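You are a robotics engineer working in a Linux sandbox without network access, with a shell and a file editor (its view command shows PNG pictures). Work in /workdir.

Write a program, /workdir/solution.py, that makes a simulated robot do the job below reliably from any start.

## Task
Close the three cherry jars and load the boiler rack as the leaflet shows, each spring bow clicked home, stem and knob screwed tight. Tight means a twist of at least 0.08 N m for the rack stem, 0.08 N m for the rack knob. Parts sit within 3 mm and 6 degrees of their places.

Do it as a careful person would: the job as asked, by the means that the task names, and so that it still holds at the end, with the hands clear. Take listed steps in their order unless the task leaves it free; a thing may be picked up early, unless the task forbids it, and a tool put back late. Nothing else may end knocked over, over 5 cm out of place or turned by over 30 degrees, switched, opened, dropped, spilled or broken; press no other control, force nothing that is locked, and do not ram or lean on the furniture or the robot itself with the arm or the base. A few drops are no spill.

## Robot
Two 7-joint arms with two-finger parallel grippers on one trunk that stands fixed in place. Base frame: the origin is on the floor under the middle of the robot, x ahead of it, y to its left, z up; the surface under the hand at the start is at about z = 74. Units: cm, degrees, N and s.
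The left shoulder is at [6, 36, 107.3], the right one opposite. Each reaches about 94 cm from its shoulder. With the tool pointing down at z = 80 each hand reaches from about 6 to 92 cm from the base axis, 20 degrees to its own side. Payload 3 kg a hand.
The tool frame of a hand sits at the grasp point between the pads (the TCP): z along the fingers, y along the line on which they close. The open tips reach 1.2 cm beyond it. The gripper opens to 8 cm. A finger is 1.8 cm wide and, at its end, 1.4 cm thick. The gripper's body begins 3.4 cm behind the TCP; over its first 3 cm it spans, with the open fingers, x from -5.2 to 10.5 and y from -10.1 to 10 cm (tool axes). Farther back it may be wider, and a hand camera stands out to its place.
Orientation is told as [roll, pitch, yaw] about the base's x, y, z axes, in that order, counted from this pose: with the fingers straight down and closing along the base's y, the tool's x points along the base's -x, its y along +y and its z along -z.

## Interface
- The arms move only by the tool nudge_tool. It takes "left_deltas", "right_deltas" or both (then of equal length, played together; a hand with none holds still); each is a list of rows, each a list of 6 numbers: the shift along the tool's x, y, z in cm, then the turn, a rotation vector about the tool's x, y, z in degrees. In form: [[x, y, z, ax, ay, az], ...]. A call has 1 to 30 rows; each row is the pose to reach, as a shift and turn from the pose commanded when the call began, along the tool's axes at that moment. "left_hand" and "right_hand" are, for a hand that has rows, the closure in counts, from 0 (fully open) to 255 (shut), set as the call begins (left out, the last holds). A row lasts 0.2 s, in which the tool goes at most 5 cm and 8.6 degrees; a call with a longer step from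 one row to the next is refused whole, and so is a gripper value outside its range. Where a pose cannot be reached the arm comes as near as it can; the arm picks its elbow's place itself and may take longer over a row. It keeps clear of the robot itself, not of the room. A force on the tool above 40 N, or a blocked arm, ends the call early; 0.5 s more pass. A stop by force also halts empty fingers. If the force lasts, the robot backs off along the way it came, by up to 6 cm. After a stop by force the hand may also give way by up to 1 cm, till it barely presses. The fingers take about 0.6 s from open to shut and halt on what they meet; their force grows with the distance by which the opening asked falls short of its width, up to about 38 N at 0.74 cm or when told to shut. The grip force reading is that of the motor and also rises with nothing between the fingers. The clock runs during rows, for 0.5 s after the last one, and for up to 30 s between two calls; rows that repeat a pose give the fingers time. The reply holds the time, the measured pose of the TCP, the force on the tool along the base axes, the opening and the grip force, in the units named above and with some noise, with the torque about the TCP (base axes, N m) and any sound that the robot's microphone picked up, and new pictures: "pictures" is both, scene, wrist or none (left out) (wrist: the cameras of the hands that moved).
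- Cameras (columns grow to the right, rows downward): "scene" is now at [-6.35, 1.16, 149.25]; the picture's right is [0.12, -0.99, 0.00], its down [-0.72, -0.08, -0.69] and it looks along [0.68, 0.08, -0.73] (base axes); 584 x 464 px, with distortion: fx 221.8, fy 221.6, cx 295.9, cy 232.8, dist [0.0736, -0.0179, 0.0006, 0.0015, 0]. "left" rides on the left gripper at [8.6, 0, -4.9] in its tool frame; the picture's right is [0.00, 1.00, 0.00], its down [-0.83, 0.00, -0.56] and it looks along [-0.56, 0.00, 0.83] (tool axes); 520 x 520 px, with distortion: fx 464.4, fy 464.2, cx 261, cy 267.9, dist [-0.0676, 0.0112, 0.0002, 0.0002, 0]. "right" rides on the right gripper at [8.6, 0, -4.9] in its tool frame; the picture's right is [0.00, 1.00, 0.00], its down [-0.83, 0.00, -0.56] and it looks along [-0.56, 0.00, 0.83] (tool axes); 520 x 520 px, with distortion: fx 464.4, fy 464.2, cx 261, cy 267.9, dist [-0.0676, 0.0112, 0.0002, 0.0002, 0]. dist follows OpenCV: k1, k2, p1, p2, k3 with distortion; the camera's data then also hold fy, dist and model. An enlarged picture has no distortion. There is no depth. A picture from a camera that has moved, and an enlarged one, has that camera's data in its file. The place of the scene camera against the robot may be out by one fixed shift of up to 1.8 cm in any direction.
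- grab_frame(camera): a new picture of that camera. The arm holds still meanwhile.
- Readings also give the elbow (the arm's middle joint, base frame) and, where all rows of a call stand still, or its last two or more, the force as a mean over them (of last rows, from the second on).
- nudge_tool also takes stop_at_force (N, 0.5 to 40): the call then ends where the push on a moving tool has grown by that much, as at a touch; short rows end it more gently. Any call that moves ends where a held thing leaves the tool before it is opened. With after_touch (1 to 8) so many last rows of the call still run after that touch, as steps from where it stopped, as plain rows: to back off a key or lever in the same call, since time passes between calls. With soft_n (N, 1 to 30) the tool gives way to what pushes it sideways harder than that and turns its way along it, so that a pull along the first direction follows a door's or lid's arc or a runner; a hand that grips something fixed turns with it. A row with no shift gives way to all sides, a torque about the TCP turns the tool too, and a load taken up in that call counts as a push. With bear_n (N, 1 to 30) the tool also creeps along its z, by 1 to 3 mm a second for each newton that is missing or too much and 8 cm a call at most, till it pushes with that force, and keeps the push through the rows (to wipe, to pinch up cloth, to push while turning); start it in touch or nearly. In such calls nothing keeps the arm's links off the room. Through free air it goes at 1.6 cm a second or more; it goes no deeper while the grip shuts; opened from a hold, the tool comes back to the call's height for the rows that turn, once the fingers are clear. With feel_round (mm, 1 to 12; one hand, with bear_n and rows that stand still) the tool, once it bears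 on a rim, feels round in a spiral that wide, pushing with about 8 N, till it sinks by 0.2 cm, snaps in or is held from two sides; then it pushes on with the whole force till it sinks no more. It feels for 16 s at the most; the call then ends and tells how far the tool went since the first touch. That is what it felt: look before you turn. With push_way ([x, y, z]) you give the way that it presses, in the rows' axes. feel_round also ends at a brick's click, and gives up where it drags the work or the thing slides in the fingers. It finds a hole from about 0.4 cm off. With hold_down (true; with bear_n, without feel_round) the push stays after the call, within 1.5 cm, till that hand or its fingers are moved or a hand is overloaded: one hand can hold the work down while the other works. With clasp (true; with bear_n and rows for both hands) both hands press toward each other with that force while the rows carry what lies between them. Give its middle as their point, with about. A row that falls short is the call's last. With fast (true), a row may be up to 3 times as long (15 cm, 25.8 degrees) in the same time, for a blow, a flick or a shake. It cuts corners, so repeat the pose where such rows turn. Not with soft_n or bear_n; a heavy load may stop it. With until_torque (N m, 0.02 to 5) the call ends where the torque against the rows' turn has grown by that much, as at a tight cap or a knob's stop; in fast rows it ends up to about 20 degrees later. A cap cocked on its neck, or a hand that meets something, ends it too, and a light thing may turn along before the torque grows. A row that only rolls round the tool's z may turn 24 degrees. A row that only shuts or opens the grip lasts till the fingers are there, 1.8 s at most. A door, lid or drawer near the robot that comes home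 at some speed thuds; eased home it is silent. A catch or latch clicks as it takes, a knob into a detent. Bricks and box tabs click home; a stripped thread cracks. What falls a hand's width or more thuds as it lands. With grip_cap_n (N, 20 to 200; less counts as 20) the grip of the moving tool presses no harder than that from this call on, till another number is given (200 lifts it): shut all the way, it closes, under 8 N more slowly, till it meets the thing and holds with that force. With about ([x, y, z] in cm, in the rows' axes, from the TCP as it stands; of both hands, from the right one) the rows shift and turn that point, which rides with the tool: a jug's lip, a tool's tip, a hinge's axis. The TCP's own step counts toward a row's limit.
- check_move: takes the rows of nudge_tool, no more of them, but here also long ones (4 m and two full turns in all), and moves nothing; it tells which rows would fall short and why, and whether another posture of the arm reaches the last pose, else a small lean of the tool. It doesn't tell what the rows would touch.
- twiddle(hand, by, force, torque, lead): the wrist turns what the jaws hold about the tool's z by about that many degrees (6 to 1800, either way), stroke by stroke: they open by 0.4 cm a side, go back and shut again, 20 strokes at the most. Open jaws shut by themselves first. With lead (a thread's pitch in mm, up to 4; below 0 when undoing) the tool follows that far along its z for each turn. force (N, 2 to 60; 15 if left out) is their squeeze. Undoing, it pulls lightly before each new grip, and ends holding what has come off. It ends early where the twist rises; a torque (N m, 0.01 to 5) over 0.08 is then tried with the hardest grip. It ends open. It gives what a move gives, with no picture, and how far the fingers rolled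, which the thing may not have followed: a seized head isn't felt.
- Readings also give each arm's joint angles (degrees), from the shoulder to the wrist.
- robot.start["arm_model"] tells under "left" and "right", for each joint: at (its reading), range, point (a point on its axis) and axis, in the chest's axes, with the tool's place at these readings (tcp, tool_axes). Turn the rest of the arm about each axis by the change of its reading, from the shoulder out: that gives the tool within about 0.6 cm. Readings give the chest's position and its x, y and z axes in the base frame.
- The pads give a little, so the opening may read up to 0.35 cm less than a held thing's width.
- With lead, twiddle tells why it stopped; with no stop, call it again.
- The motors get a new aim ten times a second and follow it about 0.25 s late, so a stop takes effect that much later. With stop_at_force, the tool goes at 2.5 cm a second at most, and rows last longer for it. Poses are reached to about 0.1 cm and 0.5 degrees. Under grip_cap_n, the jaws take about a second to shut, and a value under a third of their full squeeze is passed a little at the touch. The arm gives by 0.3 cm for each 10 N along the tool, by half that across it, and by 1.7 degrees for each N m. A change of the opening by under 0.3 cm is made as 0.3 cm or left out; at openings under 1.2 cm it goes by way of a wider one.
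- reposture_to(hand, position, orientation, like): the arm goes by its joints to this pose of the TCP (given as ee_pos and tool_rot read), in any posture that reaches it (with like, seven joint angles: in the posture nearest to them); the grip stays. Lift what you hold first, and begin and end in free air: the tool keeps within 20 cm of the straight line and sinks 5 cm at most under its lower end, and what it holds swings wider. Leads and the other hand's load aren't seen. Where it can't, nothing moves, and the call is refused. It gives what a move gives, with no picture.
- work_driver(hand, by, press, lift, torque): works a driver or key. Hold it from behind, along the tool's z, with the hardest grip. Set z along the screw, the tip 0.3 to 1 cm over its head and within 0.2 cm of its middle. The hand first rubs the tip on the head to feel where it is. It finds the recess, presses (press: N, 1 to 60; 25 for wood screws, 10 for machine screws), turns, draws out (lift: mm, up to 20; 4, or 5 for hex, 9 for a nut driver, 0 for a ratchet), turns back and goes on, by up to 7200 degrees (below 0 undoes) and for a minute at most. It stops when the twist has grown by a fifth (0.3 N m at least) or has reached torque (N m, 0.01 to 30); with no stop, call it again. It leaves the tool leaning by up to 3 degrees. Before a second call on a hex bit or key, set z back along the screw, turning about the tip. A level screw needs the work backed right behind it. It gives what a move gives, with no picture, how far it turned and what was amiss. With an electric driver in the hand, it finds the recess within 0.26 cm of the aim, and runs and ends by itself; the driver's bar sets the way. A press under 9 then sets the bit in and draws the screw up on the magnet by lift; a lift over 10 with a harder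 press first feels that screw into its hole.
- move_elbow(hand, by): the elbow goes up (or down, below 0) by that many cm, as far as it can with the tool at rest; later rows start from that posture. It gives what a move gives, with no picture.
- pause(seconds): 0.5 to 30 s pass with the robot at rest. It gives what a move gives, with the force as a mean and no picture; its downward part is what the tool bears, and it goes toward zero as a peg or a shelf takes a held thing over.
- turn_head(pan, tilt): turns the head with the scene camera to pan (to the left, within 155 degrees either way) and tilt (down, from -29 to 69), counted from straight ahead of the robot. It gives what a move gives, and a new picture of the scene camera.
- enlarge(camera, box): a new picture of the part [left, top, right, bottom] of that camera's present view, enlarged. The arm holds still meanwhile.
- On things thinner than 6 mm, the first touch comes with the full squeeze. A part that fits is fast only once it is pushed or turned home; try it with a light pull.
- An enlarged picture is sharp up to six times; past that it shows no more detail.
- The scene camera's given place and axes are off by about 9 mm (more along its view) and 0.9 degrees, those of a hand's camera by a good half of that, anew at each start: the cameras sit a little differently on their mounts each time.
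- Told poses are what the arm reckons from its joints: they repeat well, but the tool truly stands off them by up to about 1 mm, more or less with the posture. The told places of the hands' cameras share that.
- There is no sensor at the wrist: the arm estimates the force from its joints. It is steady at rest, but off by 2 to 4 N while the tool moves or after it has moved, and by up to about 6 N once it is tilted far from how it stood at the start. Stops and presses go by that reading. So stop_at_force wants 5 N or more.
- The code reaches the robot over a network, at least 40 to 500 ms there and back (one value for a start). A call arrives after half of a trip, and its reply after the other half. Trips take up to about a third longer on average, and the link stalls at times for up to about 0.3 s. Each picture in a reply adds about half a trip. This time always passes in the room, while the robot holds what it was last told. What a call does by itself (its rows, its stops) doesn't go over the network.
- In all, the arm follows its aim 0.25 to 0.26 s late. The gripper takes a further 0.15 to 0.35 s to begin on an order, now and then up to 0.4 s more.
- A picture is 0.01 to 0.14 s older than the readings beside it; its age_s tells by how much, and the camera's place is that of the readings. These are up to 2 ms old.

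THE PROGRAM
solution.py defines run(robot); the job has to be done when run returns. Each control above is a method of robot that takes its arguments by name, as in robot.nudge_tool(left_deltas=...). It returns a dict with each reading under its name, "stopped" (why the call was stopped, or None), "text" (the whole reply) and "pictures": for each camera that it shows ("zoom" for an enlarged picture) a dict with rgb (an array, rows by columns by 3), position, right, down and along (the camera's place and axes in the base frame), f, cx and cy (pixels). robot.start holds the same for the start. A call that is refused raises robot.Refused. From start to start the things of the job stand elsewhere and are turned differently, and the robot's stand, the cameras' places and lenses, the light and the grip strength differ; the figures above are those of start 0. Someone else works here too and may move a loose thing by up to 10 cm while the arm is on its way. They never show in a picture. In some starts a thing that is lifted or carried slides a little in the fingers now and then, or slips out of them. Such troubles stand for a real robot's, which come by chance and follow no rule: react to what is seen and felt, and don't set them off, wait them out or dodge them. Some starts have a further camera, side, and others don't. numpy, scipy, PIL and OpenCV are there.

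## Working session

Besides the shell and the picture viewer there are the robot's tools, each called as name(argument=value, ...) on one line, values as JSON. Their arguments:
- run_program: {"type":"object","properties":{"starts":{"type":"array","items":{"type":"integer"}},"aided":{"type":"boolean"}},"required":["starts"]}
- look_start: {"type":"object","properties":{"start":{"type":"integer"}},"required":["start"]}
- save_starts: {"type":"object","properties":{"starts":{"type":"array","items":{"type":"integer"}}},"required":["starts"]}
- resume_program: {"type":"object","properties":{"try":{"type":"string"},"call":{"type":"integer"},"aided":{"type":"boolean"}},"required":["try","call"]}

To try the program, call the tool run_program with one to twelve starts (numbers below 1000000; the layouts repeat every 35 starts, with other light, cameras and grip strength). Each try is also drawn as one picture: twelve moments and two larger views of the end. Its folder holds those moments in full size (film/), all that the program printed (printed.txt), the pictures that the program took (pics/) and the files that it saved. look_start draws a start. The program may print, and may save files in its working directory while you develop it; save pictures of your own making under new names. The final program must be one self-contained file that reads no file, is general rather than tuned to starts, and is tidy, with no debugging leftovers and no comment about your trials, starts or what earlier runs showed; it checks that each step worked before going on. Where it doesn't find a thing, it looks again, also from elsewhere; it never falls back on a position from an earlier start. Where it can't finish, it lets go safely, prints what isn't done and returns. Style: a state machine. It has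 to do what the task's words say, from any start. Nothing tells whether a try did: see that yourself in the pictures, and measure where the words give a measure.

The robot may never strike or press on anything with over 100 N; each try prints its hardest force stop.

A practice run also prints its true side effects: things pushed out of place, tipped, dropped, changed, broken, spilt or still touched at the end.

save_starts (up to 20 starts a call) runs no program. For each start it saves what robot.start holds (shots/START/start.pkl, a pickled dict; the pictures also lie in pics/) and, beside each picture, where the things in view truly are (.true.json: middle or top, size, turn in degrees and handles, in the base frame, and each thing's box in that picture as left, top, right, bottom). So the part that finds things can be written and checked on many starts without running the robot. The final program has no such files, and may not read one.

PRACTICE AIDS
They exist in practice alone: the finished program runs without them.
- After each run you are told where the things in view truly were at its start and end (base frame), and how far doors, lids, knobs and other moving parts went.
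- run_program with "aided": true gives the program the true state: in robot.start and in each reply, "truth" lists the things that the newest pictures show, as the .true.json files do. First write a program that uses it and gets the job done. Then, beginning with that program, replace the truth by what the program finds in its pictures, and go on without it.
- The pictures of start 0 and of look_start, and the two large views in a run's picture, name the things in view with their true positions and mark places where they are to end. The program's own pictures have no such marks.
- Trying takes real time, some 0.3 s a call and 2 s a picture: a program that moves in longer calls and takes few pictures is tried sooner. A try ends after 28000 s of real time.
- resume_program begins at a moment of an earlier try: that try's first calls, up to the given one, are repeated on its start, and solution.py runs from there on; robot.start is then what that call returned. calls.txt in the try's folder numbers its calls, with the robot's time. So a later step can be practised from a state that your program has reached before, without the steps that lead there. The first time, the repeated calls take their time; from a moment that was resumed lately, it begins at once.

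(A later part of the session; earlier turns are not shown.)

```bash
cd /workdir; ls runs | tail; wc -l dev/src/*; cat dev/lg.sh
```

```text
039_start229
039_start23
039_start24
040_start189
041_start210
041_start213
041_start215
041_start224
041_start227
041_start233
    93 dev/src/p0_base.py
   263 dev/src/p1_shapes.py
   361 dev/src/p2_vision.py
   137 dev/src/p2w_strays.py
   199 dev/src/p3_arms.py
   251 dev/src/p4_world.py
   359 dev/src/p5_plan.py
   512 dev/src/p6_job.py
  2175 total
#!/bin/bash
# compact view of a log
sed -E 's/(left|right) hand out of reach, approached as far as the arm can/SHORT/; s/stopped in row ([0-9]+) \((left|right) hand\): the force on the tool changed by as much as was asked.*/TOUCH r\1/; s/nudge_tool //; s/ q= / /; s/ +/ /g; s/\[ /[/g; s/ \]/]/g; s/moved=/mv/; s/([^0-9])0\.([0-9])/\1.\2/g' "$@" | cut -c1-210
```

```bash
cd /workdir; ls runs/041*; cat dev/x_lay.py; cat dev/build.py
```

```text
runs/041_start210:
calls.pkl
calls.txt
film
film.png
fits.pkl
log.txt
pics
printed.txt
solution.py

runs/041_start213:
calls.pkl
calls.txt
film
film.png
fits.pkl
log.txt
pics
printed.txt
solution.py

runs/041_start215:
calls.pkl
calls.txt
film
film.png
fits.pkl
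log.txt
pics
printed.txt
solution.py

runs/041_start224:
calls.pkl
calls.txt
film
film.png
fits.pkl
log.txt
pics
printed.txt
solution.py

runs/041_start227:
calls.pkl
calls.txt
film
film.png
fits.pkl
log.txt
pics
printed.txt
solution.py

runs/041_start233:
calls.pkl
calls.txt
film
film.png
fits.pkl
log.txt
pics
printed.txt
solution.py
# ---- practice (dev only): topples the rods along a fixture, then lets the job recover ----
for _k in (JAR,RING,LID,BOW,KNOB): del STEPS[_k]
MOST_SETBACKS,MOST_PLANS=4,7
TRIED=set(); _carry=Job.carry
def carry(self):
    plan=self.plan; arm,part=plan.arm,plan.part
    if part.shape in TRIED: return _carry(self)
    TRIED.add(part.shape); rng=np.random.default_rng(int(abs(self.robot.start['left_ee_pos'][0]*1000))+len(TRIED))
    H=self.world.all(HOLDER)[0].pose; opts=[]
    for side,way in product((1,-1),(1,-1)):
        foot=H@move(-way*rng.uniform(6,9),side*(2.95+part.shape.radius+.45),.35,az=(90-90*way)-way*side*rng.uniform(1,4))
        path=place(foot,grid(np.arange(0,17.),[0],[.3]))
        others=np.vstack([t.points() for t in self.world.things if t is not part and t.shape is not HOLDER])
        if cKDTree(others).query(path)[0].min()<1.5: continue
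        poses=foot@move(ay=20)@move(az=ANY_SPIN); tools=poses@inv(part.local)
        c=self.world.effort(arm,tools,6,part,poses[0])+20*np.abs(dot(tools[:,:3,1],foot[:3,0]))
        opts.append((c.min()+rng.uniform(0,3),tools[c.argmin()]))
    if not opts or min(o[0] for o in opts)>12: log('   NO LAY'); return _carry(self)
    tool=min(opts,key=lambda o:o[0])[1]
    self.travel(arm,move(z=6)@tool); arm.slide(tool,pace=.5,stop_at_force=8); arm.grip(6); arm.slide(move(z=5)@arm.aim); arm.emptied=True
    log('   DROP',part.shape.name); raise Snag('toppled on purpose')
carry.__name__='carry'; Job.carry=carry
"""python3 dev/build.py [extra files...] -> solution.py"""
import sys,glob
parts=sorted(glob.glob('/workdir/dev/src/p*.py'))
src=''.join(open(p).read() for p in parts)
for e in sys.argv[1:]: src+='\n\n'+open(e).read()
open('/workdir/solution.py','w').write(src)
compile(src,'solution.py','exec')
print(len(src.splitlines()),'lines')
```

```bash
cd /workdir; python3 dev/build.py; cat dev/src/p0_base.py dev/src/p1_shapes.py
```

```text
2175 lines
"""Close three cherry jars and load the boiler rack with a two-armed robot.

Lengths are in cm, angles in degrees, and poses are 4x4 matrices in the base frame. Things are
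found by fitting the edges of their solid models to the pictures; `Job` is the state machine.
"""
from collections import namedtuple
from functools import cache
from itertools import chain, product

import cv2
import numpy as np
from numpy.linalg import inv, norm
from scipy.ndimage import minimum_filter
from scipy.optimize import least_squares, linear_sum_assignment
from scipy.spatial import cKDTree
from scipy.spatial.transform import Rotation


class Snag(Exception):
    """A step did not work out as planned."""


# ------------------------------------------------------------------------------------------------
# Poses. All helpers also take stacks of values.
# ------------------------------------------------------------------------------------------------

def motion(steps):
    """The pose for a shift and a rotation vector, [x, y, z, ax, ay, az]."""
    steps = np.asarray(steps, float)
    flat = steps.reshape(-1, 6)
    poses = np.tile(np.eye(4), (len(flat), 1, 1))
    poses[:, :3, :3] = Rotation.from_rotvec(flat[:, 3:], degrees=True).as_matrix()
    poses[:, :3, 3] = flat[:, :3]
    return poses.reshape(steps.shape[:-1] + (4, 4))


def steps_of(poses):
    """The inverse of `motion`."""
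    turns = Rotation.from_matrix(poses[..., :3, :3].reshape(-1, 3, 3)).as_rotvec(degrees=True)
    return np.concatenate([origin(poses), turns.reshape(poses.shape[:-2] + (3,))], -1)


def move(x=0, y=0, z=0, ax=0, ay=0, az=0):
    return motion(np.stack(np.broadcast_arrays(x, y, z, ax, ay, az), -1))


def origin(poses):
    return poses[..., :3, 3]


def heading(poses):
    return np.degrees(np.arctan2(poses[..., 1, 0], poses[..., 0, 0]))


def lean(poses):
    """The angle between a pose's z and the vertical."""
    return np.degrees(np.arccos(np.minimum(np.abs(poses[..., 2, 2]), 1)))


def rotate(poses, vectors):
    return vectors @ np.swapaxes(poses[..., :3, :3], -1, -2)


def place(poses, points):
    """Points (n, 3), given in the frame of each pose, in the base frame."""
    return rotate(poses, np.atleast_2d(points)) + origin(poses)[..., None, :]


def apart(a, b):
    """The level distance between two poses."""
    return norm(origin(a - b)[..., :2], axis=-1)


def dot(a, b):
    return np.einsum("...i,...i", a, b)


def unit(vectors):
    return vectors / (norm(vectors, axis=-1, keepdims=True) + 1e-12)


def wrap(angle):
    return (angle + 180) % 360 - 180


def grid(*axes):
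    """All combinations of the values on the axes, one to a row."""
    return np.stack(np.meshgrid(*axes, indexing="ij"), -1).reshape(-1, len(axes))


UP = np.array([0.0, 0.0, 1.0])
DOWN = move(ay=180)  # the tool with its fingers straight down
TABLE_Z = 74.0


# ------------------------------------------------------------------------------------------------
# Solid models
# ------------------------------------------------------------------------------------------------

def along(start, end, spacing):
    """Points spread over a line, and its direction at each."""
    count = int(norm(np.subtract(end, start)) / spacing) + 1
    points = np.linspace(start, end, 2 * count + 1)[1::2]
    return points, np.tile(unit(np.subtract(end, start)), (count, 1))


def around(radius, z, spacing):
    """Points spread over a circle about z, and its direction at each."""
    angles = np.linspace(0, 2 * np.pi, int(2 * np.pi * radius / spacing) + 4, endpoint=False)
    cos, sin = np.cos(angles), np.sin(angles)
    return (np.column_stack([radius * cos, radius * sin, z + 0 * cos]),
            np.column_stack([-sin, cos, 0 * cos]))


class Solid:
    """A body made from a flat, closed outline."""

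    def __init__(self, outline, pose):
        self.outline, self.pose = np.array(outline, float), pose
        self.sides = list(zip(self.outline, np.roll(self.outline, -1, axis=0)))
        self.corner = self.outline.min(0) - 0.1
        self.cell = max(0.02, np.ptp(self.outline, axis=0).max() / 600)
        corners = np.round((self.outline - self.corner) / self.cell).astype(np.int32)
        raster = cv2.fillPoly(np.zeros(corners.max(0)[::-1] + 6, np.uint8), [corners], 1)
        self.raster = cv2.erode(raster, np.ones((5, 5))) > 0

    def encloses(self, u, v):
        column, row = (((value - corner) / self.cell + 0.5).clip(0, size - 1).astype(int)
                       for value, corner, size in zip((u, v), self.corner, self.raster.T.shape))
        return self.raster[row, column]


class Turned(Solid):
    """An outline of (radius, z) turned about z."""

    def __init__(self, outline, pose=np.eye(4)):
        super().__init__(outline, pose)

    def contains(self, points):
        return self.encloses(np.hypot(points[..., 0], points[..., 1]) + 0.05, points[..., 2])

    def rim(self, index, eye, spacing):
        return around(*self.outline[index], spacing)

    def edges(self, eye, spacing):
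        lines = [self.rim(index, eye, spacing) for index in np.flatnonzero(self.outline[:, 0])]
        for (r0, z0), (r1, z1) in self.sides:
            if r0 and r1 and z0 != z1:
                cosine = (r0 + (r1 - r0) * (eye[2] - z0) / (z1 - z0)) / (norm(eye[:2]) + 1e-9)
                for side in (-1, 1) if abs(cosine) < 1 else ():
                    angle = np.arctan2(eye[1], eye[0]) + side * np.arccos(cosine)
                    out = np.array([np.cos(angle), np.sin(angle), 0])
                    lines.append(along(r0 * out + z0 * UP, r1 * out + z1 * UP, spacing))
        return lines

    def skin(self, spacing):
        rims = [along(a, b, spacing)[0] for a, b in self.sides if a[0] or b[0]] + [self.outline]
        return np.vstack([around(radius, z, spacing)[0] for radius, z in np.vstack(rims)])


class Glass(Turned):
    """A turned body that hides nothing, and has edges only where its wall curves out of sight."""

    def contains(self, points):
        return np.zeros(points.shape[:-1], bool)

    def rim(self, index, eye, spacing):
        points, ways = super().rim(index, eye, spacing)
        facing = [dot(np.cross(ways, UP) * (b - a)[1] - UP * (b - a)[0], eye - points) > 0
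                  for a, b in (self.sides[index - 1], self.sides[index])]
        return points[facing[0] != facing[1]], ways[facing[0] != facing[1]]


class Drawn(Solid):
    """An outline of (x, y) drawn out between two levels of z."""

    def __init__(self, outline, levels, pose=np.eye(4)):
        super().__init__(outline, pose)
        self.levels = levels

    def contains(self, points):
        x, y, z = np.moveaxis(points, -1, 0)
        return (z > self.levels[0] + 0.03) & (z < self.levels[1] - 0.03) & self.encloses(x, y)

    def edges(self, eye, spacing):
        low, high = self.levels
        return ([along([*a, z], [*b, z], spacing) for a, b in self.sides for z in self.levels]
                + [along([*a, low], [*a, high], spacing) for a in self.outline])

    def skin(self, spacing):
        face = grid(*[np.arange(low, high, spacing) for low, high
                      in zip(self.outline.min(0), self.outline.max(0))])
        rim = np.vstack([along(a, b, spacing)[0] for a, b in self.sides] + [self.outline])
        flat = np.vstack([rim, face[self.encloses(*face.T)]])
        levels = np.linspace(*self.levels, int(np.ptp(self.levels) / spacing) + 2)
        return np.vstack([np.insert(flat, 2, z, axis=1) for z in levels])


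def block(x, y, z, pose=np.eye(4)):
    return Drawn([(x[0], y[0]), (x[1], y[0]), (x[1], y[1]), (x[0], y[1])], z, pose)


def rod(radius, low, high, pose=np.eye(4)):
    return Turned([(0, low), (radius, low), (radius, high), (0, high)], pose)


def strip(half_line, thickness):
    """The outline of a bent strip, from one half of its symmetric centre line."""
    line = np.vstack([np.flip(half_line, 0) * [-1, 1], half_line])
    ways = unit(np.diff(line, axis=0))
    ways = unit(np.vstack([ways[0], ways[:-1] + ways[1:], ways[-1]]))
    offsets = ways[:, ::-1] * [-1, 1] * thickness / 2
    return np.vstack([line + offsets, (line - offsets)[::-1]])


def spread(points, count):
    """The indices of so many of the points, as far from each other as they come."""
    chosen, gaps = [], np.full(len(points), np.inf)
    for _ in range(count):
        chosen.append(gaps.argmax())
        gaps = np.minimum(gaps, norm(points - points[chosen[-1]], axis=1))
    return chosen


# Directions all round, from which a shape may be seen.
ASPECTS = unit(grid(*[np.arange(-9.5, 10)] * 3))
ASPECTS = ASPECTS[spread(ASPECTS, 120)]


class Shape:
    """A kind of thing: its solids, its turn of symmetry, and points where it shows each colour."""

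    def __init__(self, name, solids, period=0, **spots):
        self.name, self.solids, self.period, self.spots = name, solids, period, spots
        self.skin = np.vstack([place(solid.pose, solid.skin(0.8)) for solid in solids])
        self.low, self.high = self.skin.min(0), self.skin.max(0)
        self.radius = norm(self.skin[:, :2], axis=1).max()
        self.centre, self.hull = self.skin.mean(0), self.skin[spread(self.skin, 50)]

    def contains(self, points):
        return np.any([solid.contains(place(inv(solid.pose), points)) for solid in self.solids], 0)

    def hides(self, points, eye):
        """Which points this shape hides from the eye, all in the shape's frame."""
        ways = unit(eye - points) + 1e-9
        walls = (np.array([self.low, self.high])[:, None] - points) / ways
        enter = walls.min(0).max(1).clip(0.06)
        leave = np.minimum(walls.max(0).min(1), norm(eye - points, axis=1))
        hidden, crossing = np.zeros(len(points), bool), enter < leave
        if not crossing.any():
            return hidden
        depths = enter[:, None] + (leave - enter)[:, None] * np.linspace(0, 1, 36) ** 1.6
        probes = (points[:, None] + depths[..., None] * ways[:, None])[crossing].reshape(-1, 3)
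        hidden[crossing] = self.contains(probes).reshape(-1, 36).any(1)
        return hidden

    def edges(self, eye, spacing):
        """Points on the edges that the eye sees, and their directions, in the shape's frame."""
        points, ways = [], []
        for solid in self.solids:
            for line, way in solid.edges(place(inv(solid.pose), eye)[0], spacing):
                points.append(place(solid.pose, line))
                ways.append(rotate(solid.pose, way))
        points, ways = np.vstack(points), np.vstack(ways)
        seen = ~self.hides(points, eye)
        return points[seen], ways[seen]

    @cache
    def aspect(self, index):
        """A few of the edge points and directions that show from one of the aspects."""
        points, ways = self.edges(self.centre + 30 * ASPECTS[index], 0.3)
        few = spread(np.hstack([points, 0.3 * np.abs(ways)]), 60)
        return points[few], ways[few]


def circles(*rings):
    """Nine points on each circle, given as (radius, z)."""
    return np.vstack([around(radius, z, radius * 1.2)[0] for radius, z in rings])


# The rack's x points to the thermometer's socket; a collar's x points outward.
COLLARS = move(az=[60, 180, -60]) @ move(5.6, 0, 1.2)
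SOCKET = move(7.3, 0, 1.2)
RACK = Shape("rack", [
    rod(9.2, 0, 1.2), rod(1.1, 1.2, 1.8),
    Turned([(0, 1.8), (0.4, 1.8), (0.4, 3.05), (0.3, 3.2), (0, 3.2)]),
    Turned([(1.05, 0), (1.05, 3.5), (0.825, 3.5), (0.675, 3.35), (0.675, 0)], SOCKET),
    *[Turned([(3.05, 0), (3.05, 1.6), (2.83, 1.6), (2.68, 1.45), (2.68, 0)], collar)
      for collar in COLLARS]],
    period=360, grey=circles((8.3, 1.2), (4, 1.2)))
JAR = Shape("jar", [
    Glass([(0, 0), (2.32, 0), (2.51, 0.2), (2.71, 6.5), (2.9, 6.73), (2.9, 7.4), (2.14, 7.4),
           (2.14, 8.08), (2.02, 8.2), (1.83, 8.2), (1.83, 7.4), (2.38, 6.5), (0, 6.5)]),
    Turned([(0, 0.53), (2.22, 0.53), (2.32, 6.1), (0, 6.1)])],
    red=circles((1.5, 5.5), (1.5, 3.5)))
RING = Shape("ring", [
    Turned([(2.22, 0), (2.9, 0), (2.9, 0.25), (2.22, 0.25)]),
    block((2.7, 3.9), (-0.6, 0.6), (0, 0.25))],
    period=360, orange=np.vstack([circles((2.55, 0.25)), grid([3.2, 3.6], [-0.3, 0.3], [0.25])]))
LID = Shape("lid", [
    Glass([(2.35, 0), (2.9, 0), (2.9, 1.05), (2.75, 1.2), (0, 1.2), (0, 0.63), (2.22, 0.63),
           (2.22, 0.13)])],
    green=circles((0.8, 0.6), (2, 0.6)))
# A bow's origin is the middle of the flat that presses on the lid; its feet point down.
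BOW_LINE = np.array([(0.89, 0), (2.0, 1.1), (2.89, 1.0), (3.35, 0.11), (3.25, -1.79),
                     (3.07, -2.46), (3.41, -2.98)])
BOW = Shape("bow", [Drawn(strip(BOW_LINE, 0.16), (-0.59, 0.59), move(ax=90))], period=180,
            dark=np.array([(side * x, 0, z) for x, z in BOW_LINE[:6] for side in (-1, 1)]),
            wood=np.vstack([grid([-5, 5], [0], [-2, 1]), grid([-1, 1], [0], [-2.5, 2.8])]))
STEM = Shape("stem", [
    Turned([(0, 0), (0.95, 0), (0.95, 1.6), (0.75, 1.7), (0.75, 13), (0.4, 13), (0.4, 14.05),
            (0.3, 14.2), (0, 14.2)])],
    dull=grid([0], [0], np.arange(0.5, 13)))
KNOB = Shape("knob", [
    Turned([(0, 0), (1, 0), (1, 1.5), (1.9, 2), (1.98, 3.3), (1.2, 4.2), (0, 4.2)])],
    red=circles((1.3, 3.2)))
THERMOMETER = Shape("thermometer", [
    Turned([(0, 0), (0.61, 0), (0.61, 3.7), (0.61, 15), (0.75, 15), (0.75, 16.2),
            (0.55, 16.4), (0, 16.4)])],
    blue=grid([0], [0], [15.2, 15.6, 16]), white=grid([0], [0], np.arange(4.0, 14)))

# Fixtures, with the places of the parts on them.
RING_STANDS = move(4.25, [-8.5, 0, 8.5], 2.4)
LID_STANDS = move(-4.25, [-8.5, 0, 8.5], 2.4)
TRAY = Shape("tray", [
    block((-7.75, 7.75), (-12.4, 12.4), (0, 1.2)),
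    *[Turned([(0, -1.2), (radius, -1.2), (radius, 0), (2.13, 0), (2.13, 0.25), (1.98, 0.4),
              (0, 0.4)], stand)
      for radius, stands in ((2.4, RING_STANDS), (2.55, LID_STANDS)) for stand in stands]],
    period=360)
PEGS = move([-7, 0, 7], 0, 2)
HOLDER = Shape("holder", [
    block((-9.95, 9.95), (-2.95, 2.95), (0, 2)), rod(0.3, 0, 1.2, PEGS[0]),
    rod(0.3, 0, 1.2, PEGS[1]), Turned([(1.2, 0), (1.2, 2.5), (0.7, 2.5), (0.7, 0)], PEGS[2])],
    period=360)
SADDLES = move([-5, 0, 5], 0, 3.63, az=90)
STAND = Shape("bow stand", [block((-7.43, 7.43), (-2.62, 2.62), (0, 3.45))], period=180,
              pale=grid(np.arange(-6.5, 7, 2.6), [-1.3, 1.3], [3.5]))
PAGE = move(ay=30)
LEAFLET = Shape("leaflet", [block((0, 0.1), (-21, 21), (0, 30.5), PAGE)], period=60,
                white=place(PAGE, np.vstack([grid([0], np.linspace(-19, 19, 12), [1.5]),
                                             grid([0], [-19.5, 19.5], [3, 5, 7, 9])])),
                dim=place(PAGE, np.vstack([grid([0], np.linspace(-19, 19, 12), [-2]),
                                           grid([0], [-23, 23], [1, 3, 5, 7, 9, 11])])))
BOWL = Shape("bowl", [Turned([(0, 0), (3.6, 0), (6.5, 3), (8.3, 7), (0, 7)])],
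             cream=circles((3, 7), (7, 7)))

# The hand in the tool's frame, as low and high corners; a finger counts from its pad.
FINGER_BOXES = np.array([[(-0.9, 0, -1.2), (0.9, 1.4, 1.2)], [(-1.05, 0, -3.4), (1.05, 2.7, -1.2)]])
HAND_BOXES = np.array([
    [(-2.3, -10.1, -10.5), (2.3, 10.1, -3.4)], [(-5.2, -1.8, -8.3), (0, 1.8, -4.2)],
    [(0, -1, -10.5), (7, 1, -5)], [(6.5, -1.6, -7.5), (10.5, 1.6, -3.2)],
    [(-3, -9, -15.5), (3, 9, -10.5)]])
WRIST_RADIUS, WRIST_START = 5.7, -10.5
FINGER = Shape("finger", [block(*corners.T) for corners in FINGER_BOXES])
HAND = Shape("hand", [block(*corners.T) for corners in HAND_BOXES])
```

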